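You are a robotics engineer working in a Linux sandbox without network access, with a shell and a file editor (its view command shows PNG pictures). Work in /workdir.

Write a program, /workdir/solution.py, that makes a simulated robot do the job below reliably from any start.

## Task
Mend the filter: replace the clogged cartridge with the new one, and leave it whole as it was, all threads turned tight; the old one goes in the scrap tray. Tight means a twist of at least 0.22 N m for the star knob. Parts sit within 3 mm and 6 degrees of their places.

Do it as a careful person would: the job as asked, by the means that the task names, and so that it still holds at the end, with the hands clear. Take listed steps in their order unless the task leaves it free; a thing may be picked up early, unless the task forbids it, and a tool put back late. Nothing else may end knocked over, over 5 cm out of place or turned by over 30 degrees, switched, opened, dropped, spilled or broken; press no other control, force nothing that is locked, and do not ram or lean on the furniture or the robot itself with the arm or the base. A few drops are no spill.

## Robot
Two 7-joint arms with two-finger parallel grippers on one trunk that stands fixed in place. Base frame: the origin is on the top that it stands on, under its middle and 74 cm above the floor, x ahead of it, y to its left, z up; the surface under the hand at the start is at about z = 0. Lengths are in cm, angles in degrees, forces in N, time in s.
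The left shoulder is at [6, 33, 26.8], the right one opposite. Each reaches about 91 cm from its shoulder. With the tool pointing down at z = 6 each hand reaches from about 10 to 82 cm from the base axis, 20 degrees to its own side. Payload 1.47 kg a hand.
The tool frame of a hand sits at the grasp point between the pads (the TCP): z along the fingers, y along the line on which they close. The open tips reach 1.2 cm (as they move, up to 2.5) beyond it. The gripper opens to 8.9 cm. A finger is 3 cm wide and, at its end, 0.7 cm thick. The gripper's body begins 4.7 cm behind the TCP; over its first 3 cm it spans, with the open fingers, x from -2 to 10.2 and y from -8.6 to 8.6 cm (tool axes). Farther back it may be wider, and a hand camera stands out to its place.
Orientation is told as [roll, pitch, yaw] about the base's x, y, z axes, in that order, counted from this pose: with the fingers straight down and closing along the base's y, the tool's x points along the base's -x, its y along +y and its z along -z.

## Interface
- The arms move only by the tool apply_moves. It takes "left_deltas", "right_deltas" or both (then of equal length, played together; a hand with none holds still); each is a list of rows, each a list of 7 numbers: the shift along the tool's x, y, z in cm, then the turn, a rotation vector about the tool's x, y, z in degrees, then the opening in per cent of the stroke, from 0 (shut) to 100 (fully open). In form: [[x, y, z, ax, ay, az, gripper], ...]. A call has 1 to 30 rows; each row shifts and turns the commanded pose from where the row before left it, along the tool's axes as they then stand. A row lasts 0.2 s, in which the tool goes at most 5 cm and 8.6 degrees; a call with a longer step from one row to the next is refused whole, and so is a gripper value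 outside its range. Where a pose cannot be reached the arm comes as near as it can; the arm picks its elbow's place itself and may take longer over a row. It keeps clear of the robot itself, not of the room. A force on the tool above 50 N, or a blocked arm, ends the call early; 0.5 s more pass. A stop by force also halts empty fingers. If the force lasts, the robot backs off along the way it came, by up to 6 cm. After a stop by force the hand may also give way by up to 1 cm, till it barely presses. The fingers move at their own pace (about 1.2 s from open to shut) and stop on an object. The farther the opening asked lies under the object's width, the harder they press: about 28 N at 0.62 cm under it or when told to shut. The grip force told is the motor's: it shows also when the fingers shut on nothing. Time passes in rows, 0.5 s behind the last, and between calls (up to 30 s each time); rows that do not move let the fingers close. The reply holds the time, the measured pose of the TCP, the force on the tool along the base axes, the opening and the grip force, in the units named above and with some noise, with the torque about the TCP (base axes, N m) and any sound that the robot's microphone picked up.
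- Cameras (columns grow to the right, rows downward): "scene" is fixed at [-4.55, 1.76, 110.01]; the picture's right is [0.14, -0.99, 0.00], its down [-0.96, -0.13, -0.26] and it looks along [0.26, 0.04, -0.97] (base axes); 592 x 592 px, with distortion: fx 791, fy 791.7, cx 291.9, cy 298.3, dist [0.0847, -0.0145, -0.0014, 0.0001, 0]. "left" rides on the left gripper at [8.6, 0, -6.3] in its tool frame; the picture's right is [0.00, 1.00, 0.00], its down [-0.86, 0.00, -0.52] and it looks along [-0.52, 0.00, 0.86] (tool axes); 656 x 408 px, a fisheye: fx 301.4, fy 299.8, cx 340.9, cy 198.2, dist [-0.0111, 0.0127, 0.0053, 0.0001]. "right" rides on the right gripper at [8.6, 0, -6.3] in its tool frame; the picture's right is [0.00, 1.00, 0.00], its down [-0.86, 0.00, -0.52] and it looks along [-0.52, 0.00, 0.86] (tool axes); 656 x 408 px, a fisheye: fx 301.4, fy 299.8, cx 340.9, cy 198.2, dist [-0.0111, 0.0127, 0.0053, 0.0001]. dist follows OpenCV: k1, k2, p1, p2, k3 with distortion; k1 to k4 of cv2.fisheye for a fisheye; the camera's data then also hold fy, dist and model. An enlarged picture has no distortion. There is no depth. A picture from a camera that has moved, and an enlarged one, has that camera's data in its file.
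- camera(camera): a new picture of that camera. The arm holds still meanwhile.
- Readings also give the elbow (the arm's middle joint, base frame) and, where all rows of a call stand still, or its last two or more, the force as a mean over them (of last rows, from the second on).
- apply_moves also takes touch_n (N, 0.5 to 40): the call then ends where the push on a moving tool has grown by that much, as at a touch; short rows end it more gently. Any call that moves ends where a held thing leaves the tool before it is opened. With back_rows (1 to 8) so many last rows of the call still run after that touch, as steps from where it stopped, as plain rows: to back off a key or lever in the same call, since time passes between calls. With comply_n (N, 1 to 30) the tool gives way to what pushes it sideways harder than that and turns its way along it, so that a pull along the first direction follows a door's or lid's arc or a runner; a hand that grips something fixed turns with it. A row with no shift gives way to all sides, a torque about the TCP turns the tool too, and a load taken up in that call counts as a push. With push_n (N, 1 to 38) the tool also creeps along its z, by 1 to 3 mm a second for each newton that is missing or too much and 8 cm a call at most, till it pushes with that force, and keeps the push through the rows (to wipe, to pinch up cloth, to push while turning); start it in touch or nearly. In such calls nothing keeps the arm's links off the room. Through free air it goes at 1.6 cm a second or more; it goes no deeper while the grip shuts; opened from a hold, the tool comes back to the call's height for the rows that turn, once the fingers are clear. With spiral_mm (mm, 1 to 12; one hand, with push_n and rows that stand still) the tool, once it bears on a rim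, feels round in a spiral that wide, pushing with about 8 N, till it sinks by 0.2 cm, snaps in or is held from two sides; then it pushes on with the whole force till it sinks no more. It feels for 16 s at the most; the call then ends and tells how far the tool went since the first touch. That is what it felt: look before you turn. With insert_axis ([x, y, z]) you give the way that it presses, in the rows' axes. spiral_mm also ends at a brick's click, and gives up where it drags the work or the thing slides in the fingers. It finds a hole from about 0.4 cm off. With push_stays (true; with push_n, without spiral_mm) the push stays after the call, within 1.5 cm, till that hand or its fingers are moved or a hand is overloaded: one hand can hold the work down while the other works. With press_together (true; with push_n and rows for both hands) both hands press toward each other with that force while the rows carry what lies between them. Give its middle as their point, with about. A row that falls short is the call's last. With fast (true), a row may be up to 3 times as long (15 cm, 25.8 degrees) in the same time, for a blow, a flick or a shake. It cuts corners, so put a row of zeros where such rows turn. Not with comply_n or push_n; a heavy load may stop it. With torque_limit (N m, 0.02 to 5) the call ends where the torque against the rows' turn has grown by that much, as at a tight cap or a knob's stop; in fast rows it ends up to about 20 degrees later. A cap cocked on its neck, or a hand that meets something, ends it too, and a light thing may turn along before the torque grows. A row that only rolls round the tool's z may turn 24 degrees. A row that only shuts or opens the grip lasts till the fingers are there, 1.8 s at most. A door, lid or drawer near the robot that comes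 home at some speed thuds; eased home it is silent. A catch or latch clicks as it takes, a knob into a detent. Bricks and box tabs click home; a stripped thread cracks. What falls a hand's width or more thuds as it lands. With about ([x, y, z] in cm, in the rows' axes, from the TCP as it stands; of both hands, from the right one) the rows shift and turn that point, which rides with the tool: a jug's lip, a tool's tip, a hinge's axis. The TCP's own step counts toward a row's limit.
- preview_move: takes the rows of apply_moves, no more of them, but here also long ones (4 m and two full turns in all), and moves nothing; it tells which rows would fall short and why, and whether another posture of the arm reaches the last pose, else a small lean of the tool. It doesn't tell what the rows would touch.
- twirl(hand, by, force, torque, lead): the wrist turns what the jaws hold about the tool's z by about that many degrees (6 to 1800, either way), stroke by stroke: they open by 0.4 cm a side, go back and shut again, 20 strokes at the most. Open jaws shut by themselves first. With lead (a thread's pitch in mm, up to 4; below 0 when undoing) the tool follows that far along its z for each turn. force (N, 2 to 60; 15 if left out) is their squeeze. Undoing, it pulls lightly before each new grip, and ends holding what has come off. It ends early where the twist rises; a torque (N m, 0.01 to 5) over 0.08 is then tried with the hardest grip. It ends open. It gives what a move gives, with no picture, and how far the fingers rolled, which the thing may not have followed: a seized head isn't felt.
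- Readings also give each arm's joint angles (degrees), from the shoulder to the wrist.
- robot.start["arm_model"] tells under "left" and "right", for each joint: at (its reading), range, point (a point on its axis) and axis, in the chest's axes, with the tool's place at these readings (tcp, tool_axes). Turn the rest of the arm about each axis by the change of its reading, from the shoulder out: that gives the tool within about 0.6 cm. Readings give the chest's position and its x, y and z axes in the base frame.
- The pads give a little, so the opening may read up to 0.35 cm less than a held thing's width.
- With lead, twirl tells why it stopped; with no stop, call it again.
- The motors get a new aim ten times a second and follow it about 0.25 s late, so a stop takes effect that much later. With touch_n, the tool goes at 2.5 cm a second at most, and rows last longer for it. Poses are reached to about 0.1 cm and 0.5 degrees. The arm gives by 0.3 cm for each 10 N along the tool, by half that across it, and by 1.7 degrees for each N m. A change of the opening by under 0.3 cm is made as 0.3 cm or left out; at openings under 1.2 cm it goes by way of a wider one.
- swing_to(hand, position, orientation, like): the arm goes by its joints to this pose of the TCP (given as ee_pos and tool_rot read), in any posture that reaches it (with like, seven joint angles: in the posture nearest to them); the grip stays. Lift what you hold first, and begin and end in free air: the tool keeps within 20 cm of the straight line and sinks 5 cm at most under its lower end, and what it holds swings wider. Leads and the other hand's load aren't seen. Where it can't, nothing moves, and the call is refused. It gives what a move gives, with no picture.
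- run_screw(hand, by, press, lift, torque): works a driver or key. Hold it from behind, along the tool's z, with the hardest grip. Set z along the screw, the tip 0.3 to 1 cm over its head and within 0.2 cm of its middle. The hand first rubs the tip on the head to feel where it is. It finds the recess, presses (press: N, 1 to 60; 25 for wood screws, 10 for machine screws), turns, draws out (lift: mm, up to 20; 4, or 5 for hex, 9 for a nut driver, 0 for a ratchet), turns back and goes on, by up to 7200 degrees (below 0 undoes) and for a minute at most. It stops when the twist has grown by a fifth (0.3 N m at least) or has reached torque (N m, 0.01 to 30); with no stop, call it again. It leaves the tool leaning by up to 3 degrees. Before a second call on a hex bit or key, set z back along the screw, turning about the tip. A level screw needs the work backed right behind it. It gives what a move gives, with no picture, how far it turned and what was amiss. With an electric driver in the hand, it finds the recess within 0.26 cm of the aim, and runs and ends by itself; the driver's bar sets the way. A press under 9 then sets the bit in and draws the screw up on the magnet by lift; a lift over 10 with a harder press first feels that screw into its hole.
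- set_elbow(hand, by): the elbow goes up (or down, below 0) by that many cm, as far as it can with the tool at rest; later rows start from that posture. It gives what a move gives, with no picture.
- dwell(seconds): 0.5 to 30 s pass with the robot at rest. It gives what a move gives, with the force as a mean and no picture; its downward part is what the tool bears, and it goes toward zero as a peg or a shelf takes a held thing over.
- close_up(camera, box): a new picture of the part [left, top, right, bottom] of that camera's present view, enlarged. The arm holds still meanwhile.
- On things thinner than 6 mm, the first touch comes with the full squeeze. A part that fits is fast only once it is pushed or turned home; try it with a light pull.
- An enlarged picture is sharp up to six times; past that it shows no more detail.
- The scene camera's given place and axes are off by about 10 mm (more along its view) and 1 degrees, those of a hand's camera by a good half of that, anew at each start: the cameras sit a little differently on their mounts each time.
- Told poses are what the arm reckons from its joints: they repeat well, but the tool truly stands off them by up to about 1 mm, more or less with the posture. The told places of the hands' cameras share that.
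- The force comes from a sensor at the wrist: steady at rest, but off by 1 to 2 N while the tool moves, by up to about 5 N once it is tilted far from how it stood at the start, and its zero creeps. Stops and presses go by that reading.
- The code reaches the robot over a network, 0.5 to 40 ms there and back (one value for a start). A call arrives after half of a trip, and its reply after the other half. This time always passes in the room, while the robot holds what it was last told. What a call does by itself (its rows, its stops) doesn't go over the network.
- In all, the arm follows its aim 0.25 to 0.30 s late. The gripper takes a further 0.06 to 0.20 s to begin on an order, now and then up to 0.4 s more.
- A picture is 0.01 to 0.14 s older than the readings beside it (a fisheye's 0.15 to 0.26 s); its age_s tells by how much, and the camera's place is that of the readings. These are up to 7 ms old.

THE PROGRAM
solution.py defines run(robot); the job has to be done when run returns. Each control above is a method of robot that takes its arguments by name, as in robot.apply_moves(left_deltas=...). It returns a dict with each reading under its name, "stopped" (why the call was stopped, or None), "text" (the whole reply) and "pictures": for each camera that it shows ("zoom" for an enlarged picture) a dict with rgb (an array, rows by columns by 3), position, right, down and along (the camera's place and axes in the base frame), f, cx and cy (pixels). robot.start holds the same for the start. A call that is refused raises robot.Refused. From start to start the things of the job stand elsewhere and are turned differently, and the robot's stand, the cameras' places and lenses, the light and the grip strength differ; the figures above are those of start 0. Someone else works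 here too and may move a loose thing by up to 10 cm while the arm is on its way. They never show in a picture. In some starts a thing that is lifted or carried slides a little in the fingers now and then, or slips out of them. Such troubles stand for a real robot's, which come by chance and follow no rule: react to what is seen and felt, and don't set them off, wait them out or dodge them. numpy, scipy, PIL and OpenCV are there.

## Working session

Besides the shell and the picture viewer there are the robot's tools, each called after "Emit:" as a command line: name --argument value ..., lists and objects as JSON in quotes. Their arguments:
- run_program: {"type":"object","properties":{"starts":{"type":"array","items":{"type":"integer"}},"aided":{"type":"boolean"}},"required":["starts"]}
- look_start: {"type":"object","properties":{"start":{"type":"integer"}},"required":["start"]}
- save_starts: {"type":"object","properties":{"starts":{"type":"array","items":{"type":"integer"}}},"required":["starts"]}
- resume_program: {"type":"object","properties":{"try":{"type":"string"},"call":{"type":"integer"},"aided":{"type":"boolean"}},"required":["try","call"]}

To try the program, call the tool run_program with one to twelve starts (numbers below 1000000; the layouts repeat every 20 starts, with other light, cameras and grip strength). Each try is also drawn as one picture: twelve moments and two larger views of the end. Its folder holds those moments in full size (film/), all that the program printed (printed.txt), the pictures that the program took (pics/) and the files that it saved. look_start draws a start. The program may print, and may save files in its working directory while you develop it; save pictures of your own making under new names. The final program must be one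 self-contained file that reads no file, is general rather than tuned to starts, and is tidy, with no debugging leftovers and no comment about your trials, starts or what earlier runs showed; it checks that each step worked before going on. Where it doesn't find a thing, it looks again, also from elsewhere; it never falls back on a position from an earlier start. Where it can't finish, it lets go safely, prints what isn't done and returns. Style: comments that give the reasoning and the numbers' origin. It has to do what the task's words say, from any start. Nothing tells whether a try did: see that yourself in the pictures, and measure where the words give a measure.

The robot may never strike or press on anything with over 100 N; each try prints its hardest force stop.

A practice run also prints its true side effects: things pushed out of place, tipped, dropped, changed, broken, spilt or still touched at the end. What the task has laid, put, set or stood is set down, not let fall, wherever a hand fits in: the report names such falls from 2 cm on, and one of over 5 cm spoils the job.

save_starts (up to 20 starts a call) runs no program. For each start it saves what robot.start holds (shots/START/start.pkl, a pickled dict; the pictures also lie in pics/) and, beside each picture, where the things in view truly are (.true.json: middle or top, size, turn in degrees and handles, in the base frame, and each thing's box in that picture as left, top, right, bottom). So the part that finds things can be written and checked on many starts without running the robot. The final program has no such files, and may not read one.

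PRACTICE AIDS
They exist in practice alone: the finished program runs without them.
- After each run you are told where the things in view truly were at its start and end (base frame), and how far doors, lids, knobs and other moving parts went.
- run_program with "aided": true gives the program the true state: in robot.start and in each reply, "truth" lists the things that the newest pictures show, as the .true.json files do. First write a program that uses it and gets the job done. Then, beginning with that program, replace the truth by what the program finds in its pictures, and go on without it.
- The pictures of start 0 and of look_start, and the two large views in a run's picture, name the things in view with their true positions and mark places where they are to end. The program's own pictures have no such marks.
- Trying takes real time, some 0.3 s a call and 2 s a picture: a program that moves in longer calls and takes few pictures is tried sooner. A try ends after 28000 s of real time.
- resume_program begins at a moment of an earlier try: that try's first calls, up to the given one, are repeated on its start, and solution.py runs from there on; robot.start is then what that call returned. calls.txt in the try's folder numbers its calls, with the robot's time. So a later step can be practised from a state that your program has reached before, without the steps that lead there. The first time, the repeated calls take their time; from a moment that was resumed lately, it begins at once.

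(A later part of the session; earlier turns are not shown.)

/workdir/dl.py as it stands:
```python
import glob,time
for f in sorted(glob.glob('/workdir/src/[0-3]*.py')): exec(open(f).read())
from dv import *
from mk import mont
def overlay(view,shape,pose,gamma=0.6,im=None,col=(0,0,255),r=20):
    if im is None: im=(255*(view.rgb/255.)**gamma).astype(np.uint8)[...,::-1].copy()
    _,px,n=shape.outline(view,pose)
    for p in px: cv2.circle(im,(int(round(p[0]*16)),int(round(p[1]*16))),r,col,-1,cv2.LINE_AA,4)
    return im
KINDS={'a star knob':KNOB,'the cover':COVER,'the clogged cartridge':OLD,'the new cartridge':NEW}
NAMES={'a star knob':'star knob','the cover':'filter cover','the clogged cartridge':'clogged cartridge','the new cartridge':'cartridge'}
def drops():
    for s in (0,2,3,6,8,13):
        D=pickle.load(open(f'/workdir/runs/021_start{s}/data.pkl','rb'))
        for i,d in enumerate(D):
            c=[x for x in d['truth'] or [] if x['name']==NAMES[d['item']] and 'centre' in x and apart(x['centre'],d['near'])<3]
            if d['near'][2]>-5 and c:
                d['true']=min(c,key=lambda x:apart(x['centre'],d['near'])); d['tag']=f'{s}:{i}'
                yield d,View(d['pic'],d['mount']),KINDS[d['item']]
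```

```bash
cd /workdir; cat src/40_hand.py src/45_plan.py
```

```text
# --------------------------------------------------------------------------
# One arm with its gripper and camera
# --------------------------------------------------------------------------

class Hand:
    """Moves an arm by absolute poses, and takes pictures with its camera."""

    def __init__(self, robot, side):
        self.robot, self.side = robot, side
        self.model = {key: np.array(value) for key, value in robot.start["arm_model"][side].items()}
        self.chest = np.array(robot.start["chest position"])
        self.shoulder = self.chest + self.model["point"][0]
        self.sense = np.sign(self.model["axis"][0][2])  # which way the first joint counts
        self.load_width = None  # the opening on what it holds
        self.read(robot.start, trust=1)
        self.opening = min(100.0, 100 * self.gap / STROKE)
        self.mount = np.zeros(6)
        self.lens = robot.start["pictures"][side]
        self.lens_tool = self.position, self.tool

    def read(self, reply, trust):
        """Take in a reply. Rows start from the commanded pose, which is never told and
        lies up to 1 mm off the measured one; so it is tracked here, and drawn toward
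        the measured pose by the share trust."""
        self.reply = reply
        self.position = np.array(reply[self.side + "_ee_pos"], float)
        turn = Rotation.from_euler("xyz", reply[self.side + "_tool_rot"], degrees=True)
        self.tool = turn.as_matrix() @ FINGERS_DOWN
        self.gap = reply[self.side + "_finger_gap"]
        self.joints = np.array(reply[self.side + "_joint angles"])
        if trust == 1:
            self.aim, self.aim_tool = self.position, self.tool
        else:
            self.aim = self.aim + trust * (self.position - self.aim)
            self.aim_tool = self.aim_tool @ turned(trust * turn_of(self.aim_tool.T @ self.tool))
        if self.load_width and self.gap < self.load_width - 0.8:
            self.load_width = None
            raise Slipped
        return reply["stopped"]

    # Where the arm can go

    def forward(self, joints):
        """The TCP and the tool's axes at these joint angles."""
        model = self.model
        rotation, shift = np.eye(3), self.chest
        for step, point in zip(turned(unit(model["axis"]) * (joints - model["at"])[:, None]),
                               model["point"]):
            shift, rotation = shift + rotation @ (point - step @ point), rotation @ step
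        return shift + rotation @ model["tcp"], rotation @ model["tool_axes"].T

    def posture(self, position, tool):
        """Joint angles for a pose with the elbow up, which keeps the links off the bench
        and the mast; None where there are none."""
        def miss(joints):
            reached, axes = self.forward(joints)
            return np.r_[reached - position, turn_of(axes.T @ tool), 0.01 * joints[2]]

        low, high = self.model["range"].T + [[1], [-1]]
        guess = [self.sense * self.bearing(position), 0, 0, 120, 0, 60,
                 -self.sense * self.twist(position, yaw_of(tool))]
        fit = least_squares(miss, np.clip(guess, low + 1, high - 1), bounds=(low, high), max_nfev=40)
        return fit.x if np.abs(fit.fun[:6]).max() < 0.1 else None

    def bearing(self, position):
        return heading(position[:2] - self.shoulder[:2])

    def twist(self, position, yaw):
        """How far the last joint stands from its middle, where the camera is on the side
        away from the shoulder."""
        return wrap(yaw - self.bearing(position) - 180)

    def yaw_for(self, position, twist):
        return wrap(self.bearing(position) + 180 + twist)

    def ease(self, position):
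        """How far a place lies inside the ring that the fingers reach pointing down."""
        radius = apart(position, self.shoulder)
        return np.minimum(radius - NEAREST, FARTHEST - radius)

    # Moving

    def follow(self, poses, still=0, **options):
        """Play one row for each pose; tells why it was stopped, if it was."""
        poses = poses + poses[-1:] * still
        for first in range(0, len(poses), 30):
            rows = []
            for position, tool in poses[first:first + 30]:
                shift = (position - self.aim) @ self.aim_tool
                rows.append([*shift.tolist(), *turn_of(self.aim_tool.T @ tool).tolist(), self.opening])
                self.aim, self.aim_tool = position, tool
            reply = self.robot.apply_moves(**{self.side + "_deltas": rows}, **options)
            lost = reply["stopped"] or np.linalg.norm(reply[self.side + "_ee_pos"] - self.aim) > 0.3
            self.read(reply, trust=1 if lost or "push_n" in options else 0.3)
            if lost:
                break
        return self.reply["stopped"]

    def move(self, position, tool=None, step=2.0, **options):
        """Go in a straight line, by step cm a row at the most."""
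        tool = self.aim_tool if tool is None else tool
        shift, turn = position - self.aim, turn_of(self.aim_tool.T @ tool)
        rows = int(max(np.linalg.norm(shift) / step, np.linalg.norm(turn) / 8)) + 1
        return self.follow([(self.aim + share * shift, self.aim_tool @ turned(share * turn))
                            for share in np.arange(1, rows + 1) / rows], **options)

    def settle(self, position, tool):
        """Go to a pose and correct for the joints' play, to 0.4 mm where it can."""
        for _ in range(4):
            self.move(position, tool, step=1.0, still=1)
            if apart(self.position, position) < 0.04:
                break

    def feel_down(self, z, step):
        """Go straight down to a height, or till something is touched; tells if it was.
        The force reading wavers by 2 N in a move, so a touch is taken at 3.5 N."""
        return bool(self.move(at_height(self.aim, z), step=step, touch_n=3.5))

    def rise(self, z):
        if self.position[2] < z - 0.3:
            self.move(at_height(self.aim, z))

    def travel(self, position, tool, over):
        """Go up to the height over, across, and end at the pose's yaw and lean above its
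        place. The last joint turns the way that does not pass its end, and the way
        bends round the front of the shoulder where it would come too near."""
        self.rise(over)
        bearings = self.bearing(self.aim), self.bearing(position)
        if np.prod(bearings) < 0 and np.ptp(bearings) > 150:
            self.travel(at_height(self.shoulder + (NEAREST + 6) * direction(0), SURVEY), tool_down(180), SURVEY)
        start, end = self.aim, at_height(position, max(over, position[2]))
        wound = -self.sense * self.joints[6]
        twists = (wound + wrap(self.twist(start, yaw_of(self.aim_tool)) - wound),
                  self.twist(end, yaw_of(tool)))
        leans = [turn_of(tool_down(yaw_of(axes)).T @ axes) for axes in (self.aim_tool, tool)]
        nearest = min(apart(start, self.shoulder), apart(end, self.shoulder), NEAREST + 6)
        way = []
        for share in np.linspace(0, 1, 201):
            place = start + share * (end - start)
            place = place + direction(self.bearing(place)) * max(0, nearest - apart(place, self.shoulder))
            yaw = self.yaw_for(place, twists[0] + share * (twists[1] - twists[0]))
            way.append((place, tool_down(yaw) @ turned(leans[0] + share * (leans[1] - leans[0]))))
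        # Rows of about 2.5 cm or 6 degrees, shorter at both ends so that nothing is jerked.
        cost = np.cumsum([0] + [max(np.linalg.norm(b[0] - a[0]) / 2.5,
                                    np.linalg.norm(turn_of(a[1].T @ b[1])) / 5)
                                for a, b in zip(way, way[1:])])
        rows = int(cost[-1]) + 2
        shares = np.arange(1, rows + 1) / rows
        shares = shares - 0.3 * np.sin(2 * np.pi * shares) / (2 * np.pi)
        picks = np.minimum(np.searchsorted(cost, shares * cost[-1]), 200)
        self.follow([way[index] for index in picks[:-1]] + [(end, tool)])
        if self.is_at(end, tool) and abs(self.joints[2]) > 20:  # rows let the elbow sag sideways
            self.read(self.robot.set_elbow(hand=self.side, by=20), trust=0.3)
        if not self.is_at(end, tool) or np.abs(self.joints[[2, 4]]).max() > 60:
            self.swing(end, tool)
        if not self.is_at(end, tool):
            raise Blocked(f"the {self.side} arm cannot get to {end.round()}")

    def swing(self, position, tool):
        """Go by the joints into the elbow-up posture, if there is a way."""
        joints = self.posture(position, tool)
        orientation = Rotation.from_matrix(tool @ FINGERS_DOWN).as_euler("xyz", degrees=True)
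        with suppress(self.robot.Refused):
            self.read(self.robot.swing_to(hand=self.side, position=position.tolist(),
                                          orientation=orientation.tolist(),
                                          like=(self.joints if joints is None else joints).tolist()), trust=1)
            if self.is_at(position, tool):
                self.aim, self.aim_tool = position, tool

    def is_at(self, position, tool):
        return (np.linalg.norm(self.position - position) < 0.5
                and np.linalg.norm(turn_of(self.tool.T @ tool)) < 2)

    def grip(self, gap):
        """Open to a gap in cm, or shut with 0, and wait till the fingers are there."""
        self.opening = min(100.0, 100 * gap / STROKE)
        self.follow([(self.aim, self.aim_tool)])
        self.follow([(self.aim, self.aim_tool)])

    def twirl(self, by, torque):
        """Turn a knob along its thread; tells why it stopped, if it did."""
        self.load_width = None
        stopped = self.read(self.robot.twirl(hand=self.side, by=by, lead=float(np.sign(by)) * PITCH,
                                             force=30, torque=torque), trust=1)
        self.opening = 0.0 if self.reply[self.side + "_grasp_force"] > 5 else 100 * self.gap / STROKE
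        return stopped or ""

    # Looking

    def rest(self):
        """A picture is up to 0.26 s old, and has to be of the pose that is told with it."""
        self.read(self.robot.dwell(seconds=0.5), trust=0)

    def look(self):
        self.rest()
        return View(self.robot.camera(camera=self.side)["pictures"][self.side], self.mount)

    def look_closely(self, points):
        """An enlarged picture that holds these base-frame points."""
        self.rest()
        position, tool = self.lens_tool
        as_at_first = position + (points - self.position) @ self.tool @ tool.T
        pixels = View(self.lens, self.mount).project(as_at_first)
        rows, columns = self.lens["rgb"].shape[:2]
        low = np.clip(pixels.min(0), 0, [columns - 60, rows - 60])
        high = np.clip(pixels.max(0), low + 59, [columns - 1, rows - 1])
        box = [int(value) for value in (*low, *high)]
        return View(self.robot.close_up(camera=self.side, box=box)["pictures"]["zoom"], self.mount)


# --------------------------------------------------------------------------
# Ways to take a part and to put it down
# --------------------------------------------------------------------------

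@dataclass(eq=False)
class Item:
    """One loose part, with where it last rested."""
    name: str
    kind: Kind
    must_stand: bool = True
    pose: Pose = None
    not_at: list = field(default_factory=list)  # where a close look did not find it
    pushed: list = field(default_factory=list)  # from where and which way it has been pushed

    @property
    def middle(self):
        return self.pose(UP * self.kind.middle)

    @property
    def stands(self):
        return self.pose.tilt < 1

    @property
    def lies(self):
        return 20 < self.pose.tilt < 160

    @property
    def facing(self):
        """The direction of its top where it lies, or of the cover's ears where that stands."""
        if self.lies:
            return heading(self.pose.axes[:, 2])
        return self.pose.spin if self.kind is COVER else 0

    def best_rest(self, axis):
        """Held with its axis so in the tool's axes, the tilt at which it is best put down, and
        a cost for that. Each part rights itself from a tilt of over 20 degrees, so 12 may be left."""
        def cost(rest):
            lean, left = lean_for(axis, rest)
            retakes = 12 + rest / 4 if rest and self.must_stand else 0
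            return (left if left < 12 else 10 * left) + retakes + abs(lean) / 10

        rest = min(self.kind.rests, key=cost)
        return rest, cost(rest)


def lean_for(axis, tilt):
    """The lean of the tool that brings an axis, given in the tool's axes, nearest to a tilt;
    and how far from that tilt it then is."""
    leans = np.arange(LEAST_LEAN, MOST_LEAN + 0.1, 0.25)
    rise = axis[0] * np.sin(np.radians(leans)) - axis[2] * np.cos(np.radians(leans))
    left = np.abs(np.degrees(np.arccos(np.clip(rise, -1, 1))) - tilt)
    best = (left + np.abs(leans) / 20).argmin()
    return leans[best], left[best]


@dataclass(frozen=True)
class Grasp:
    """A way to take an item."""
    hand: Hand
    grip: Grip
    turn: float  # the tool's yaw, counted from the way that the item faces
    lean: float

    def pose(self, item):
        """The TCP and the tool's axes. The tips stay off the floor and the body off the item,
        and slanting tips reach no farther down from its top than straight ones."""
        tool, (low, high) = tool_down(item.facing + self.turn, self.lean), item.kind.shape.span(item.pose)
        down, along = np.abs([UP, item.pose.axes[:, 2]] @ tool) @ [FINGER, 0, TIP]
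        position = item.pose(UP * (self.grip.height + max(0, along - TIP) * (self.grip is item.kind.grip)))
        return at_height(position, max(position[2], low + down + self.grip.clear, high - 3.4)), tool

    def opening(self, item):
        """A part that has fallen over may lie against things, and leaves the fingers less room."""
        return self.grip.width + (SPARE if item.stands else SPARE - 1)

    def likeness(self, other):
        """How far it would fail for the same reason as another: by the fingers, by the
        gripper's body or by the arm."""
        turn, same_lean = abs(wrap(self.turn - other.turn)), self.lean == other.lean
        return ((self.grip is other.grip) * ((turn < 30 or turn > 150) + (turn < 30 and same_lean))
                + (self.hand is other.hand and same_lean) / 4)


def ways_to_take(item, hand):
    """A part that lies is stood up by taking it with the tool leaning back and its top toward
    the camera, and then leaning forward."""
    kind, leans = item.kind, (0, -15, -28, LEAST_LEAN, 15, 30)
    grips = [grip for grip in (kind.grip, *kind.other_grips) if grip.tilts[0] <= item.pose.tilt <= grip.tilts[1]]
    turns = (0, 180) if item.lies or kind is COVER else range(0, 360, 20)
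    return [Grasp(hand, grip, turn + 90 * grip.endwise, lean) for grip, turn, lean in product(grips, turns, leans)]


@dataclass(frozen=True)
class Spot:
    """Where and how the load is to be put down."""
    place: np.ndarray
    yaw: float            # of the tool
    tilt: float = 0       # of the load
    square: bool = False  # whether the load's own x has to lie along yaw
```

```bash
cd /workdir; cat src/50_work.py
```

```text
# --------------------------------------------------------------------------
# Finding, taking and putting down
# --------------------------------------------------------------------------

class Worker:
    """The robot at the bench. One hand works at a time while the other waits aside."""

    def __init__(self, robot):
        self.robot = robot
        self.hands = [Hand(robot, side) for side in ("left", "right")]
        self.hand = None    # the hand at work
        self.load = None    # the item that it holds
        self.held = None    # that item's pose in the tool's axes
        self.held_by = None  # and the point of it that the fingers closed on
        self.blocked = None  # a hand that could not get the item in question to its place
        self.bench = Bench()
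        self.body = None    # the filter's bolted body; its x runs through the studs
        self.bodies = {}    # the same as each hand reckons it, once its camera is calibrated
        self.items = []
        self.tray = None    # a place well inside the tray

    # Getting about

    def park(self, hand):
        """Out to its own side and high up, clear of the bench and the other arm."""
        position = at_height(hand.shoulder + 32 * direction(75 * np.sign(hand.shoulder[1])), 38)
        tool = tool_down(hand.yaw_for(position, 0))
        hand.rise(SURVEY)
        hand.swing(position, tool)
        if not hand.is_at(position, tool):
            hand.travel(position, tool, SURVEY)

    def use(self, hand):
        if self.hand not in (None, hand):
            self.park(self.hand)
        self.hand = hand
        return hand

    def nearest_hand(self, place):
        return min(self.hands, key=lambda hand: apart(hand.shoulder, place))

    def heights(self, without=None):
        resting = [item for item in self.items if item.pose and item is not self.load]
        return self.bench.heights(self.body, resting, without)

    def go(self, position, tool):
        """Travel to above a place, with the fingers or the load clear of all on the way. A lean
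        lowers the camera or the gripper's body, by up to 1.5 mm a degree."""
        hand = self.hand
        points = self.held(self.load.kind.shape.edges[:, 0]) if self.load else np.array([[FINGER, 0, TIP]])
        points = np.r_[points @ hand.tool.T, points @ tool.T]
        tallest = self.bench.tallest(self.heights(), hand.position, position, apart(points, [0, 0]).max() + 3)
        lean = max(abs(lean_of(tool)), abs(lean_of(hand.tool)))
        hand.travel(position, tool, max(CARRY + 0.15 * lean, tallest - points[:, 2].min() + 2.5))

    def strain(self, hand, wrist):
        """A cost for a wrist being out of its ring, or where the other arm is in its way."""
        other, = set(self.hands) - {hand}
        return 3 * (max(0, -hand.ease(wrist)) + max(0, NEAREST + 4 - apart(wrist, other.shoulder)))

    def awkwardness(self, hand, position, tool, gap, heights):
        """A cost for a pose of a hand: for being near things, for strain, and for the last joint
        being far from its middle. Its ends are at 175 degrees; a forward lean adds to its angle."""
        twist = abs(hand.twist(position, yaw_of(tool))) + 1.5 * max(0, lean_of(tool))
        crowding = self.bench.crowding(heights, position + hand_outline(gap) @ tool.T)
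        return crowding + self.strain(hand, position - 20 * tool[:, 2]) + twist / 100 if twist < 165 else np.inf

    # Finding

    def confirm(self, item, guess, reach=1.2):
        """Look closely whether an item rests near a guess; if so, note where exactly. Only
        on the bench top is its height known for sure."""
        kind = item.kind
        view = self.hand.look_closely(kind.box(guess, reach + 0.5))
        pose, score = fit_lying(view, kind, guess, reach) if guess.tilt > 1 else (guess, 0)
        if pose.tilt < 8:
            z = pose.foot[2] if pose.foot[2] > 0.3 else 0
            pose, score = fit_standing(view, kind, pose.upright(z), reach, rise=float(z > 0))
        if score > kind.sure:
            item.pose = right_way_round(view, kind, pose)
        return score > kind.sure

    def glance(self):
        """A picture, which also adds to what is known of the bench."""
        view = self.hand.look()
        self.bench.survey(view)
        return view

    def lookouts(self, leads):
        """Pictures from above each lead and then from all over the bench, each from three
        sides. A hand with a load keeps to its own side, and none goes near the mast."""
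        sweep = [hand.shoulder + radius * direction(angle * np.sign(hand.shoulder[1]))
                 for angle, radius in ((-35, 35), (-20, 55), (25, 45), (80, 28)) for hand in self.hands]
        for lead in [*leads, *sorted(sweep, key=lambda place: self.nearest_hand(place) is not self.hand)]:
            hand = self.hand if self.load else self.use(self.nearest_hand(lead))
            radius, side = np.clip(apart(lead, hand.shoulder), 25, 58), np.sign(hand.shoulder[1])
            bearing = side * np.clip(side * hand.bearing(lead), -60, 100)
            position = at_height(hand.shoulder + radius * direction(bearing), SURVEY)
            for twist in (0, 120, -120):
                with suppress(Blocked):
                    hand.travel(position, tool_down(hand.yaw_for(position, twist)), SURVEY)
                yield self.glance()

    def spot_standing(self, item, view, z):
        """Check the likeliest places in a picture for an item that stands at the height z."""
        return any(self.confirm(item, Pose(at_height(point, z)))
                   for point in sightings(view, item.kind, z, None)[:3])

    def is_possible(self, item, pose):
        """Whether an item at a pose is clear of the bench and the filter's block, and is not
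        another item mistaken for it. Nothing else has the cover's colour."""
        points = pose.seen_from(self.body.foot, self.body.axes)(item.kind.shape.edges[:, 0])
        sunk = np.maximum(-points[:, 2], (BLOCK - np.abs(points)).min(1)).max()
        others = [other.middle for other in self.items if other.pose and other is not item]
        return sunk < 0.8 and (item.kind is COVER or all(
            np.linalg.norm(pose(UP * item.kind.middle) - other) > 2.6 for other in others))

    def fallen_poses(self, item, view, lead):
        """Scored poses at the likeliest places in a picture for an item that may rest in any way,
        on the bench or on the filter: on its block, or as high as the item's own seat."""
        kind = item.kind
        twins = [other.middle for other in self.items if other.kind is kind and other is not item]
        points = [point for point in sightings(view, kind, 0, lead)
                  if all(apart(along_sight(view.position, point, twin[2]), twin) > 2.5 for twin in twins)][:3]
        ledges = (COVER_SEAT, KNOB_SEAT + 0.3) if kind is KNOB else (COVER_SEAT + 0.3, STUD_TOP - 7.5)
        if apart(lead, self.body.foot) < 9:  # colours tell little against the filter's steel
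            points.append(at_height(lead, ledges[0] + kind.middle))
        corners = np.array(list(product((-1, 1), repeat=3))) * [kind.reach + 3, kind.reach + 3, 2]
        for point in filter(lambda point: view.shows(view.project(point)), points):
            floors = [0] + [z for z in ledges
                            if apart(along_sight(view.position, point, z + kind.top[0]), self.body.foot) < 9]
            close = self.hand.look_closely(point + corners)
            pose, score = fit_fallen(close, kind, point, floors)
            if self.is_possible(item, pose):
                let_down = sum(np.linalg.norm(pose(UP * kind.middle) - place) < 2 for place in item.not_at)
                yield score - 0.1 * let_down, right_way_round(close, kind, pose)

    def search(self, item, lead):
        """Find an item anew. A poor fit is believed only when more looks have shown no better."""
        best = 0, None
        for looks, view in enumerate(self.lookouts([lead])):
            for fit in self.fallen_poses(item, view, lead):
                score, pose = best = max(best, fit, key=lambda one: one[0])
                if score > item.kind.sure + max(0, 0.15 - looks / 100):
                    # Half a turn about its axis does not show; the way round that it was is kept.
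                    item.pose = pose.spun(180 * (bool(item.pose) and pose.axes[:, 0] @ item.pose.axes[:, 0] < 0))
                    return
        raise Trouble(f"{item.name} is nowhere to be seen")

    def spot_tray(self, view):
        """Note a place in the tray if the picture shows it: its middle, unless that is hard to
        reach for the nearer arm. Half its width is 7.5 cm."""
        room, places = self.bench.tray_room(view), self.bench.plan.places
        if room.max() < 5:
            return False
        hand = self.nearest_hand(places.reshape(-1, 2)[room.argmax()])
        score = np.where(room > 3.6, room + 3 * np.minimum(hand.ease(places), 1.5), -np.inf)
        self.tray = at_height(places.reshape(-1, 2)[score.argmax()], TRAY_FLOOR)
        return True

    def search_tray(self, leads):
        if not any(self.spot_tray(view) for view in self.lookouts(leads)):
            raise Trouble("the scrap tray is nowhere to be seen")

    # Taking

    def choose_grasp(self, item, goal, failed):
        """The best way to take an item that has to go to a goal: with room for the hand, fit to
        put the item down upright, unlike those that failed, and by a hand that suits both."""
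        heights, own = self.heights(without=item), self.bench.relief(item)
        body = hand_outline(0)[hand_outline(0)[:, 2] < -4.5]

        def cost(grasp):
            hand, (position, tool) = grasp.hand, grasp.pose(item)
            return (self.awkwardness(hand, position, tool, grasp.opening(item), heights)
                    + self.bench.crowding(own, position + body @ tool.T)
                    + item.best_rest(item.pose.axes[:, 2] @ tool)[1] + abs(grasp.lean) / 4
                    + 5 * (grasp.grip is not item.kind.grip) + 12 * sum(map(grasp.likeness, failed))
                    + max(apart(hand.shoulder, position), apart(hand.shoulder, goal)) / 8
                    + min(self.strain(hand, goal), 10) + 15 * (hand is self.blocked)
                    + 3 * (hand not in self.bodies) + (hand is not self.hand))

        ways = [(cost(grasp), grasp) for hand in self.hands for grasp in ways_to_take(item, hand)]
        for price, grasp in sorted(ways, key=lambda way: way[0]):
            position, tool = grasp.pose(item)
            if price < np.inf and all(grasp.hand.posture(at_height(position, z), tool) is not None
                                      for z in (position[2], CARRY + 6)):
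                return grasp
        raise Trouble(f"{item.name} is out of reach")

    def pick(self, item, goal):
        """Take an item from where it rests, looking at it afresh on the way down."""
        failed, nudges = [], 0
        for _ in range(20):
            grasp, axis = self.choose_grasp(item, goal, failed), item.pose.axes[:, 2]
            hand, (position, tool) = self.use(grasp.hand), grasp.pose(item)
            if self.is_hemmed_in(item, grasp, len(failed), nudges):
                failed, nudges = [], nudges + 1
                self.make_room(item)
                continue
            try:
                self.go(position + UP * HOVER, tool)
            except Blocked:
                failed.append(grasp)
                continue
            hand.grip(grasp.opening(item))
            if hand.feel_down(position[2] + HOVER, BRISK):
                failed.append(grasp)
            elif not self.confirm(item, item.pose):
                item.not_at.append(item.middle)
                self.search(item, item.middle)
                failed = failed + [grasp] if apart(item.middle, item.not_at[-1]) < 2 else []
            elif axis @ item.pose.axes[:, 2] > 0.95:  # else it calls for another grasp
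                if self.close_on(item, grasp):
                    return
                failed.append(grasp)
        raise Trouble(f"{item.name} cannot be gripped")

    def is_hemmed_in(self, item, grasp, failures, nudges):
        """Whether even the best grasp leaves the hand no room. A part that stands is pushed
        only as a last resort, and never off its seat. After two pushes a tight grasp gets a try."""
        if item.stands:
            return failures >= 4 and item.pose.foot[2] < 1
        position, tool = grasp.pose(item)
        outline = position + hand_outline(grasp.opening(item)) @ tool.T
        is_tight = self.bench.crowding(self.heights(without=item), outline) > 30
        return failures >= 3 or is_tight and (nudges < 2 or failures > 0)

    def make_room(self, item):
        """Take away a part that stands in the way of a fallen one, or else push that one out."""
        for other in self.items:
            if (other.must_stand and other.stands and not item.stands and other.pose.foot[2] == 0
                    and apart(other.middle, item.middle) < other.kind.reach + item.kind.reach + 3):
                return self.bring(other, self.set_aside, other.middle)
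        with suppress(Blocked):
            self.nudge(item)

    def nudge(self, item):
        """Push an item out into the open with the shut fingers, and find it anew. They go down
        beside it: low, or just under its top where something else lies there. What has been
        tried at this place is not tried again."""
        hand, heights = self.hand, self.heights(without=item)
        points, room = item.pose(item.kind.shape.edges[::5, 0]), self.bench.room(heights > TRAY_FLOOR)
        centre, (low, high) = points.mean(0), item.kind.shape.span(item.pose)
        tried = [bearing for place, bearing in item.pushed if apart(place, centre) < 2]

        def path_cost(bearing):
            shift = NUDGE * direction(bearing)
            swept = np.concatenate([points + share * shift for share in (0.3, 0.5, 0.75, 1)])
            return (2 * self.bench.crowding(heights, swept) - 3 * min(self.bench.under(room, centre + shift), 8)
                    + 100 * sum(abs(wrap(bearing - other)) < 50 for other in tried))

        def pushes_toward(bearing):
            way, cost = direction(bearing), path_cost(bearing)
            for z, aside, turn, lean in product((low + 0.6, high - 0.8), (0, -1.3, 1.3), range(0, 360, 90),
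                                                (0, -25, 25)):
                tool, shift = tool_down(bearing + turn, lean), way * (NUDGE + 1)
                rear = ((centre - points[points[:, 2] > z - 0.5]) @ way).max()
                tips = centre - (rear + np.abs(way @ tool) @ [FINGER, 0.9, 2] + 0.4) * way
                tips = at_height(tips + aside * direction(bearing + 90), z + FINGER * abs(tool[2, 0]))
                start = tips - TIP * tool[:, 2]
                yield (cost + 2 * self.awkwardness(hand, start, tool, 0, heights)
                       + self.awkwardness(hand, start + shift, tool, 0, heights)
                       + 2 * abs(aside) + abs(lean) / 5 + 3 * (z - low)), start, tool, shift

        pushes = [push[1:] for push in sorted((push for bearing in range(0, 360, 20) for push in
                                               pushes_toward(bearing)), key=lambda push: push[0])]
        hand.grip(0)
        for _ in range(3):
            start, tool, shift = pushes[0]
            self.go(start + UP * HOVER, tool)
            item.pushed.append((centre, heading(shift)))
            if not hand.feel_down(start[2] + HOVER, BRISK) and not hand.feel_down(start[2], GENTLE):
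                hand.move(start + shift, step=GENTLE, touch_n=5)
                hand.move(hand.aim - unit(shift))
                break
            pushes = [push for push in pushes if apart(push[0], start) > 2]
        hand.rise(CARRY)
        hand.grip(STROKE)
        self.search(item, centre)

    def close_on(self, item, grasp):
        """Go down round an item, grip it and lift it; or come up again without it. One that
        stands is looked at once more, as the fingers would tip it if it had been moved."""
        hand, width, (position, tool) = self.hand, grasp.grip.width, grasp.pose(item)
        hand.settle(position + UP * HOVER, tool)
        hand.feel_down(position[2], BRISK if item.stands else GENTLE)
        if hand.is_at(position, tool) and (not item.stands or self.confirm(item, item.pose, 0.6)):
            hand.settle(*grasp.pose(item))
            hand.grip(0)
            if abs(hand.gap - width) < 0.35:
                self.take_hold(item, grasp.grip)
                hand.move(hand.aim + UP * 3, step=0.5)
                return True
            hand.grip(max(grasp.opening(item), hand.gap + 1.4))
        hand.rise(position[2] + HOVER)
        return False

    def take_hold(self, item, grip):
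        """The pads turn what they close on square to them, and centre it."""
        held, between = item.pose.seen_from(self.hand.position, self.hand.tool), UP * grip.height
        square = unit(held.axes[:, 2] * ([0, 1, 0] if grip.endwise else [1, 0, 1]))
        held = held.turned_about(between, turned(np.degrees(np.cross(held.axes[:, 2], square))))
        self.load, self.held, self.held_by = item, held.shifted(held(between) * [0, -1, 0]), between
        self.hand.load_width = grip.width
        item.not_at, item.pushed = [], []

    def load_pose(self):
        return self.held.carried_by(self.hand.position, self.hand.tool)

    def check_load(self):
        """Measure how the load sits in the fingers now, since it may have slid or swung:
        mostly by little, so the wide search comes second."""
        hand, kind, guess = self.hand, self.load.kind, self.load_pose()
        for swing in (18, 84):
            poses = [guess.turned_about(self.held_by, turned(hand.tool[:, 1] * share * (swing - 18)))
                     for share in (-1, 1)] + [guess, guess.shifted(2 * hand.tool[:, 2])]
            view = hand.look_closely(np.concatenate([kind.box(pose, 0.8) for pose in poses]))
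            view.fingers = hand.position, hand.tool, hand.gap
            pose, score = fit_held(view, kind, guess, self.held_by, hand.tool, swing)
            if score > SURE_IN_HAND:
                self.held = pose.seen_from(hand.position, hand.tool)
                return True
        return False

    # Putting down

    def pose_for(self, spot, z):
        """The TCP and the tool's axes with the load over a spot and its lowest point at z."""
        kind, lean = self.load.kind, lean_for(self.held.axes[:, 2], spot.tilt)[0]
        askew = wrap(heading(tool_down(0, lean) @ self.held.axes[:, 0]), 180) if spot.square else 0
        tool = tool_down(spot.yaw - askew, lean)
        load = self.held.carried_by(np.zeros(3), tool)
        return at_height(spot.place, z) - at_height(load(UP * kind.height / 2), kind.shape.span(load)[0]), tool

    def load_over(self, spot):
        """How far the load's lowest point is above a spot."""
        return self.load.kind.shape.span(self.load_pose())[0] - spot.place[2]

    def approach(self, spot, clear):
        """Carry the load over a spot, and bring it down to the height clear."""
        self.go(*self.pose_for(spot, clear))
        self.check_load()
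        self.hand.move(*self.pose_for(spot, spot.place[2] + self.load_over(spot)), step=1.0)
        return not self.hand.feel_down(self.pose_for(spot, clear)[0][2], BRISK)

    def lower(self, spot, clear):
        """Line the load up over a spot at the height clear, and lower it till it touches.
        Tells how far above the spot it came to rest."""
        hand = self.hand
        hand.settle(*self.pose_for(spot, clear))
        touched = hand.feel_down(self.pose_for(spot, spot.place[2] - 0.6)[0][2], GENTLE)
        self.check_load()
        return self.load_over(spot) if touched else np.inf

    def open_up(self):
        self.load.pose, gap = self.load_pose(), self.hand.load_width + SPARE
        self.load = self.hand.load_width = None
        self.hand.grip(gap)

    def let_go(self):
        """Open round the load and go up to where the camera sees it well. Fingers that lean
        forward first draw back along their own line, as the load may be wider above them."""
        hand, item = self.hand, self.load
        self.open_up()
        position, tool = hand.aim, hand.aim_tool
        if lean_of(tool) < 15:
            return hand.rise(position[2] + HOVER)
        above = at_height(position, max(position[2], item.kind.shape.span(item.pose)[1]) + HOVER)
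        hand.move(position - HOVER * tool[:, 2])
        hand.rise(above[2])
        hand.move(above, tool_down(yaw_of(tool)))

    def spot_at(self, place, tilt):
        """The spot at a place with the yaw that gives the hand most room. A load that is laid
        down has to lie so that it can be taken again with its top toward the camera."""
        hand, heights, axis = self.hand, self.heights(), self.held.axes[:, 2]

        def cost(spot):
            position, tool = self.pose_for(spot, place[2])
            poses = [(position, tool)]
            if tilt and self.load.must_stand:
                poses.append((at_height(place, 3), tool_down(heading(-tool @ axis), LEAST_LEAN)))
            return sum(self.awkwardness(hand, *pose, hand.load_width + SPARE, heights) for pose in poses)

        for spot in sorted((Spot(place, hand.yaw_for(place, twist), tilt) for twist in spread(140, 20)), key=cost):
            if hand.posture(*self.pose_for(spot, place[2])) is not None:
                return spot
        return None

    def free_spot(self, hands, refused):
        """A spot on bare bench near the filter, which these hands reach too. The hand sweeps a
        circle of 11 cm, and a part that did not stand needs more room for the hand to lean."""
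        hand, kind, places, heights = self.hand, self.load.kind, self.bench.plan.places, self.heights()
        room, wanted = self.bench.room(heights > 0), 8 + kind.reach / 2 + 3 * (not self.load.stands)
        lacks = [self.bench.room(heights > FILTER_TOP) - 15, room - wanted, 20 * (room - 4.5 - kind.reach),
                 3 * (apart(places, [0, 0]) - 22),  # off the mast
                 3 * (55 - apart(places, hand.shoulder)),  # able to lean back
                 (self.bench.depth_in(self.bench.bare) - 26) / 4,  # what falls may bounce off the bench
                 *(3 * (other.ease(places) - 6) for other in hands),
                 *(3 * (apart(places, other.shoulder) - 26) for other in self.hands),
                 *(3 * (apart(places, place) - 8) for place in refused)]
        score = np.minimum(lacks, 0).sum(0) - 0.1 * apart(places, self.body.foot)
        place = at_height(places.reshape(-1, 2)[score.argmax()], 0)
        refused.append(place)
        return self.spot_at(place, self.load.best_rest(self.held.axes[:, 2])[0])

    def set_down(self, spot):
        """Put the load on a level spot that it is over, and see where it rests. Where the
        hand leans the finger tips may touch first, 1 cm early."""
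        item, floor = self.load, spot.place[2]
        self.check_load()
        if abs(self.lower(spot, floor + 2)) > 1.3:
            return False
        self.let_go()
        if not self.confirm(item, item.pose if spot.tilt else item.pose.upright(floor)):
            self.search(item, spot.place)
        return True

    def set_aside(self, hands=()):
        """Put the load on bare bench, as upright as it can be; tells whether it stands."""
        item, refused, misses = self.load, [], 0
        if not item.stands:
            self.check_load()
        for _ in range(8):
            spot = self.free_spot(hands, refused)
            with suppress(Blocked):
                if not (spot and self.is_free(spot)):
                    continue
                if misses == 2:  # then it is the load that is not where it seems to be
                    self.put_down_by_touch()
                    self.search(item, spot.place)
                    return False
                if self.approach(spot, 3) and self.set_down(spot):
                    return item.stands
                misses += 1
        raise Trouble(f"there is no free place for {item.name}")

    def put_down_by_touch(self):
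        """Lower the load right here till it touches, however it may sit in the fingers."""
        self.hand.feel_down(0, GENTLE)
        self.let_go()

    def is_free(self, spot):
        """Look from above whether the new cartridge or the tray has been moved to a spot."""
        self.go(*self.pose_for(spot, 0))
        view, plan = self.glance(), self.bench.plan
        taken = view.from_above(view.mask(["red"] if self.load.kind is NEW else ["red", "pale"]), plan, 0)
        return taken[apart(plan.places, spot.place) < 4.5].mean() < 0.1

    def bring(self, item, put, goal):
        """Have put set an item in its place, taking the item up anew where it has slipped
        out, where put found it badly held, or where the other hand has to take over."""
        self.blocked = None
        for _ in range(10):
            try:
                if self.load is not item:
                    self.pick(item, goal)
                try:
                    if put():
                        return
                except Blocked:
                    self.blocked = self.hand
                    if self.load:
                        self.set_aside(set(self.hands) - {self.hand})
            except Slipped:
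                self.load, fell_from = None, self.hand.position
                self.hand.grip(item.kind.grip.width + SPARE)
                self.search(item, fell_from)
        raise Trouble(f"{item.name} will not go in its place")
```

```bash
cd /workdir; cat src/60_job.py; cat ev rc tl sl.py pc.py
```

```text
# --------------------------------------------------------------------------
# The job
# --------------------------------------------------------------------------

class Mender(Worker):
    """The steps of the leaflet. The studs are told apart as the ends -1 and 1."""

    def __init__(self, robot):
        super().__init__(robot)
        self.cover = Item("the cover", COVER)
        self.old = Item("the clogged cartridge", OLD, must_stand=False)
        self.new = Item("the new cartridge", NEW)
        self.knobs = {-1: Item("the first knob", KNOB), 1: Item("the second knob", KNOB)}
        self.items = [self.cover, self.old, self.new, *self.knobs.values()]

    def steps(self):
        return [("find the filter, the new cartridge and the tray", self.look_round),
                ("take the first knob off", lambda: self.take_knob_off(-1)),
                ("take the second knob off", lambda: self.take_knob_off(1)),
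                ("take the cover off", lambda: self.bring(self.cover, self.set_aside, self.body.foot)),
                ("put the clogged cartridge in the tray", self.scrap_old),
                ("seat the new cartridge", self.seat_new),
                ("put the cover on", self.put_cover_on),
                ("screw the second knob on", lambda: self.screw_knob_on(1, alone=True)),
                ("screw the first knob on", lambda: self.screw_knob_on(-1, alone=False)),
                ("turn both knobs tight", self.tighten_both)]

    # Where the filter is

    def on_filter(self, end, z):
        """A point on the filter's axis (end 0) or on a stud's, as the working hand reckons."""
        return self.bodies.get(self.hand, self.body)([end * STUD, 0, z])

    def filter_yaw(self):
        """The yaw at which the fingers close across the line of the studs."""
        along = self.bodies.get(self.hand, self.body).spin
        return min((along, along + 180), key=lambda yaw: abs(self.hand.twist(self.body.foot, yaw)))

    def filter_hand(self):
        return min(self.bodies, key=lambda hand: apart(hand.shoulder, self.body.foot))

    def look_round(self):
        """The scene camera is off by up to 3 cm, so it only tells where to look."""
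        leads = sightings(View(self.robot.start["pictures"]["scene"]), COVER, COVER_SEAT, None)[:1]
        for hand in self.hands:
            self.park(hand)
        scene = View(self.robot.camera(camera="scene")["pictures"]["scene"])
        leads = sightings(scene, COVER, COVER_SEAT, None)[:1] + leads
        if not any(self.spot_standing(self.cover, view, COVER_SEAT) for view in self.lookouts(leads)):
            raise Trouble("the filter is nowhere to be seen")
        self.body, first = self.cover.pose.upright(0), self.hand
        for hand in sorted(self.hands, key=lambda hand: hand is not first):
            if hand is first or hand.ease(self.body.foot) > STUD:
                self.use(hand)
                self.calibrate()
                self.survey()
        self.cover.pose = self.body.upright(COVER_SEAT)
        self.old.pose = self.body.upright(CARTRIDGE_SEAT)
        for end, knob in self.knobs.items():
            knob.pose = Pose(self.on_filter(end, KNOB_SEAT))
        if not self.new.pose:
            self.search(self.new, (sightings(scene, NEW, 0, None) + [self.body.foot])[0])
        if self.tray is None:
            self.search_tray([])

    def survey(self):
        """From over the filter, look all round for bare bench, the tray and the new cartridge."""
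        hand, position = self.hand, self.on_filter(0, SURVEY)
        for twist in (-135, -45, 45, 135):
            hand.travel(position, tool_down(hand.yaw_for(position, twist)), SURVEY)
            view = self.glance()
            self.spot_tray(view)
            if not self.new.pose:
                self.spot_standing(self.new, view, 0)

    def calibrate(self):
        """Find how the camera sits on its hand, and where the filter is, from the knobs as
        they show from several sides and heights. The camera's told place is off by up to
        1.5 cm, and the parts have to meet within about 1 mm."""
        hand, marks = self.hand, []

        def body_at(values):
            return Pose([*values[6:8], 0], turned(UP * values[8]))

        def misses(values):
            rows = []
            for picture, end, pixel in marks:
                view, top = View(picture, values[:6]), body_at(values)([end * STUD, 0, FILTER_TOP])
                rows.append((view.project(top) - pixel) * np.linalg.norm(top - view.position) / picture["f"])
            return np.array(rows)

        first = values = np.r_[hand.mount, self.body.foot[:2], self.body.spin]
        doubt = np.array([1, 1, 1, 0.7, 0.7, 0.7, 3, 3, 5])
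        # Over which end, how high and at what twist. The last have a knob as near as a load is,
        # yet 1 cm below the open tips. A second round, if needed, is a little apart.
        stations = [(0, 27, 20), (0, 20, 125), (0, 23, -135),
                    (-1, 16, -100), (-1, 16, 80), (1, 16, 130), (1, 16, -50)]
        hand.grip(STROKE)
        for shift in (0, 25):
            for over, z, twist in stations:
                position = self.on_filter(over, z + shift / 25)
                hand.travel(position, tool_down(hand.yaw_for(position, twist + shift)),
                            SURVEY if not marks else position[2])
                hand.move(position)
                guesses = {end: Pose(self.on_filter(end, KNOB_SEAT)) for end in ([over] if over else [-1, 1])}
                view = hand.look_closely(np.concatenate([KNOB.box(guess, 1.8) for guess in guesses.values()]))
                for end, guess in guesses.items():
                    pose, score = fit_standing(view, KNOB, guess, reach=1.8, rise=2)
                    if score > KNOB.sure:
                        marks.append((view.picture, end, view.project(pose(UP * KNOB.height))))
                values = least_squares(lambda v: np.r_[misses(v).ravel() / 0.02, (v - first) / doubt],
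                                       values, loss="soft_l1", x_scale=doubt).x
                hand.mount, self.bodies[hand] = values[:6], body_at(values)
            if len(marks) >= 8 and np.quantile(np.abs(misses(values)), 0.85) < 0.06:
                self.body = self.bodies[hand]
                return
        raise Trouble("the filter's knobs cannot be measured")

    # Taking apart

    def straddle_knob(self, end):
        """Bring the open fingers round a knob that is on its stud."""
        hand, knob = self.use(self.filter_hand()), self.knobs[end]
        tool = tool_down(self.filter_yaw())
        hover = self.on_filter(end, KNOB_SEAT + KNOB.grip.height + HOVER)
        self.go(hover, tool)
        hand.grip(KNOB.grip.width + 1.6)
        hand.settle(hover, tool)
        if not self.confirm(knob, Pose(self.on_filter(end, KNOB_SEAT)), reach=0.3):
            raise Trouble(f"{knob.name} is not on its stud")
        grasp = self.on_filter(end, knob.pose.foot[2] + KNOB.grip.height)
        if hand.feel_down(grasp[2], BRISK):
            raise Trouble(f"something is in the way of the fingers at {knob.name}")
        hand.settle(grasp, tool)

    def unscrew(self, end):
        """The thread is six turns long, and one call makes two or three."""
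        self.straddle_knob(end)
        hand, knob = self.hand, self.knobs[end]
        if not any("come off" in hand.twirl(-1800, torque=0.8) for _ in range(6)):
            raise Trouble(f"{knob.name} does not come off")
        knob.pose = Pose(hand.position - UP * KNOB.grip.height)
        self.take_hold(knob, KNOB.grip)

    def take_knob_off(self, end):
        self.unscrew(end)
        self.bring(self.knobs[end], self.set_aside, self.body.foot)

    def scrap_old(self):
        """One that has fallen into the tray is set down there anew, if it can be gripped."""
        try:
            self.bring(self.old, self.put_in_tray, self.tray)
        except Trouble:
            if self.load or not self.is_in_tray(self.old.middle):
                raise

    def is_in_tray(self, place):
        """Whether a cartridge at a place is clear of the tray's outer edge."""
        self.hand.rise(CARRY)
        return self.bench.under(self.bench.tray_room(self.glance()), place) > OLD.reach - 0.5

    def put_in_tray(self):
        """The tray may have been moved, so it is looked at twice on the way down."""
        spot = self.spot_at(self.tray, self.old.best_rest(self.held.axes[:, 2])[0])
        if spot is None:
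            raise Blocked("the tray is out of this arm's reach")
        self.go(*self.pose_for(spot, TRAY_FLOOR))
        if not self.spot_tray(self.glance()):
            self.search_tray([spot.place])
        if apart(spot.place, self.tray) > 3:
            return False
        spot = replace(spot, place=self.tray)
        return (self.approach(spot, TRAY_RIM + 3)
                and self.bench.under(self.bench.tray_room(self.glance()), spot.place) > 3
                and self.set_down(spot) and self.is_in_tray(self.old.middle))

    # Putting together

    def held_upright(self, within):
        return self.held.axes[2, 2] < -np.cos(np.radians(within))

    def well_held(self):
        """Whether the load sits square enough in the fingers, and far enough on their pads,
        to be pushed home."""
        x, _, z = self.held(UP * self.load.kind.grip.height)
        return self.held_upright(6) and abs(x) < 0.8 and z < 1.1

    def seat_spot(self, end, seat):
        """The cover goes back the same way round, where the last joint allows it."""
        place, yaw = self.on_filter(end, seat), self.filter_yaw()
        if self.load.kind is not COVER:
            return Spot(place, yaw)
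        ears = heading(tool_down(yaw) @ self.held.axes[:, 0])
        turn = abs(wrap(ears - self.body.spin)) > 90 and abs(self.hand.twist(place, yaw + 180)) < 150
        return Spot(place, yaw + 180 * turn, square=True)

    def fit_load(self, end, seat, clear):
        """Lower the load onto the filter till its foot is at the height seat. It is lined up
        at the height clear. One that is badly held is set aside, to be taken anew."""
        hand = self.hand
        if hand in self.bodies and self.held_upright(6):
            spot = self.seat_spot(end, seat)
            self.approach(spot, clear)
            for _ in range(3):
                if not (self.check_load() and self.well_held()):
                    break
                short = self.lower(spot, clear)
                if 0.2 < short < np.inf:  # on a rim: the fits leave about 1 mm, as does the arm's play
                    hand.follow([(hand.aim, hand.aim_tool)], still=2, push_n=10, spiral_mm=3)
                    self.check_load()
                    short = self.load_over(spot)
                if -0.5 < short < 0.25:
                    return True
                hand.rise(self.pose_for(spot, clear)[0][2])
        self.set_aside([self.filter_hand()])
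        return False

    def is_seated(self, item, end, seat):
        """Within the 3 mm that the task allows."""
        place = self.on_filter(end, seat)
        if not self.confirm(item, Pose(place, item.pose.upright(0).axes), reach=0.3):
            self.search(item, place)
        return item.pose.tilt < 6 and np.linalg.norm(item.pose.foot - place) < 0.3

    def fit_part(self, item, seat, clear):
        def put():
            if not self.fit_load(0, seat, clear):
                return False
            self.let_go()
            return self.is_seated(item, 0, seat)

        self.bring(item, put, self.body.foot)

    def seat_new(self):
        self.fit_part(self.new, CARTRIDGE_SEAT, CARTRIDGE_SEAT + 3.5)

    def put_cover_on(self):
        self.fit_part(self.cover, COVER_SEAT, CARTRIDGE_SEAT + NEW.height + 1.5)

    def tighten(self, by, torque):
        """Turn the knob between the fingers till it takes a twist. Pads that slip on it at
        nearly that twist show as much."""
        for _ in range(6):
            stopped = self.hand.twirl(by, torque)
            slipped_at = re.search(r"at about ([\d.]+) N m", stopped)
            if "torque asked for" in stopped or slipped_at and float(slipped_at[1]) > SNUG - 0.05:
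                return True
        return False

    def knob_is_home(self, end):
        self.hand.rise(KNOB_SEAT + KNOB.grip.height + HOVER)
        return self.is_seated(self.knobs[end], end, KNOB_SEAT)

    def screw_knob_on(self, end, alone):
        """A knob that is alone tips the cover, and runs about 100 degrees past its seat in doing
        so. It is slackened by that much, so that the other can draw the cover level."""
        knob = self.knobs[end]

        def put():
            if not self.fit_load(end, THREAD_START, STUD_TOP + 1.5):
                return False
            # It stays on the stud's tip while the fingers are centred on the stud's axis.
            self.open_up()
            self.hand.settle(self.on_filter(end, THREAD_START + KNOB.grip.height), tool_down(self.filter_yaw()))
            snug = self.tighten(1800, SNUG)
            if snug and alone:
                self.hand.twirl(-110, torque=0.8)
            if self.knob_is_home(end) and snug:
                return True
            if apart(knob.pose.foot, self.on_filter(end, 0)) < 0.5:
                self.unscrew(end)
            return False

        self.bring(knob, put, self.body.foot)

    def tighten_both(self):
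        for end in (1, -1):
            self.straddle_knob(end)
            if not (self.tighten(180, TIGHT) and self.knob_is_home(end)):
                raise Trouble(f"{self.knobs[end].name} does not get tight")

    def stand_back(self):
        """Leave nothing in the hand, and the hand clear of the bench."""
        for put_down in (self.set_aside, self.put_down_by_touch):
            with suppress(Trouble, Slipped, self.robot.Refused):
                if self.load and self.hand.load_width:
                    put_down()
        with suppress(Trouble, Slipped, self.robot.Refused):
            if self.hand:
                self.park(self.hand)


def run(robot):
    mender = Mender(robot)
    steps = mender.steps()
    try:
        while steps:
            steps[0][1]()
            steps.pop(0)
    except (Trouble, robot.Refused) as trouble:
        print(f"Stopped: {trouble}. Not done: " + "; ".join(name for name, _ in steps) + ".")
    mender.stand_back()
#!/bin/bash
# events of a run number
for d in /workdir/runs/$1_start*; do r=$(basename $d); echo "== $r $(tail -1 $d/log.txt | cut -c1-60)"; /workdir/lg $r ${2:-150} | grep -E "INJECT|STOP|SOUND|PRINT|nudge\(|search\(|search_tray\(|well_held\(\) -> False|check_load\(\) -> False|fit_load -> False|set_down -> False|is_seated.*False|close_on.*False|Traceback|!! (swing|pick|fd)" | grep -v "it sank and bears" | head -${3:-14}; done
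#!/bin/bash
# recovery story of one try
/workdir/lg $1 400 | cut -c8- | grep -E "INJECT|STOP|SOUND|PRINT|nudge\(|search\(|fit_fallen| fl |choose_grasp|close_on|free_spot|check_load\(\) -> False|well_held\(\) -> False|fit_load ->|set_down ->|set_aside ->|is_seated|is_in_tray|Traceback|!! (pick|search)|Error" | sed 's/choose_grasp([^)]*)[^>]*>/cg/; s/free_spot(.*) -> S/free /; s/fit_fallen(\([^)]*\), (\([^)]*\)))/ff[\2]/; s/close_on(.*) ->/close/; s/; the commanded.*//; s/  */ /g; s/ p[0-9]* / /' | sed -n "${2:-1,200}p" | cut -c1-${3:-170}
#!/bin/bash
# tl RUN from to [lines]
/workdir/lg $1 400 | cut -c8- | awk -F'#' -v a=$2 -v b=$3 '$2+0>=a && $2+0<=b' | grep -vE "${5:-elbow|^#[0-9]+ +p[0-9]+ +(fh|pick\(|set_aside\(|set_down\(|lower\(|let_go\()}" | sed 's/choose_grasp(.*) -> G/cg /; s/free_spot(.*) -> S/free /; s/fit_fallen(\(\[[^]]*\]\), (\([^)]*\))) ->/ff\1/; s/fit_standing([^)]*) ->/fs/; s/close_on(.*) ->/close/; s/ p[0-9]* / /; s/  */ /g' | cut -c1-135 | head -${4:-50}
import re,glob,sys
for f in sorted(sum([glob.glob(f'runs/{r}_start*/log.txt') for r in sys.argv[1:]],[])):
    L=open(f).read().split('\n'); out=[]; inj=False
    for i,l in enumerate(L):
        m=re.search(r'close_on\((\w+), G\(\w+ h(\S+).*-> True',l)
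        if m: out.append('| '+m[1][:3]+' ')
        if 'unscrew(' in l: out.append('| kn ')
        m=re.search(r'check_load\(\) -> (\w+) held P\[(.*?), .*?, (.*?)\]',l)
        if m: out.append(f'{float(m[3]):.1f}'+('?' if m[1]=='False' else '')+' ')
        if 'INJECT' in l: out.append('INJ ')
        if 'left the tool' in l:
            n=[re.search(r'search\(\w+, (.*)\)',x) for x in L[i:i+12]]; n=[x for x in n if x]
            out.append('**SLIP'+(n[0][1].replace(' ','') if n else '')+' ')
    print(f.split('/')[1],''.join(out)[:420])
"""pc.py RUN call call ... -> v/a.png"""
from dl import *
import re,sys,os
def pic(run,call):
    P=sorted(glob.glob(f'runs/{run}/pics/*.png'),key=lambda p:(int(os.path.basename(p).split('_')[0]),p))
    for l in open(f'runs/{run}/log.txt'):
        m=re.search(rf'#(\d+) +p(\d+)',l)
        if m and int(m[1])>=call: return P[int(m[2])]
if __name__=='__main__':
    L=[]
    for a in sys.argv[1:]:
        if 'start' in a: run=a; continue
        im=(255*(cv2.imread(pic(run,int(a)))/255.)**0.7).astype(np.uint8); cv2.putText(im,a,(6,30),0,1,(0,255,255),2); L.append(im)
    mont(L,'v/a.png',4,300)
```

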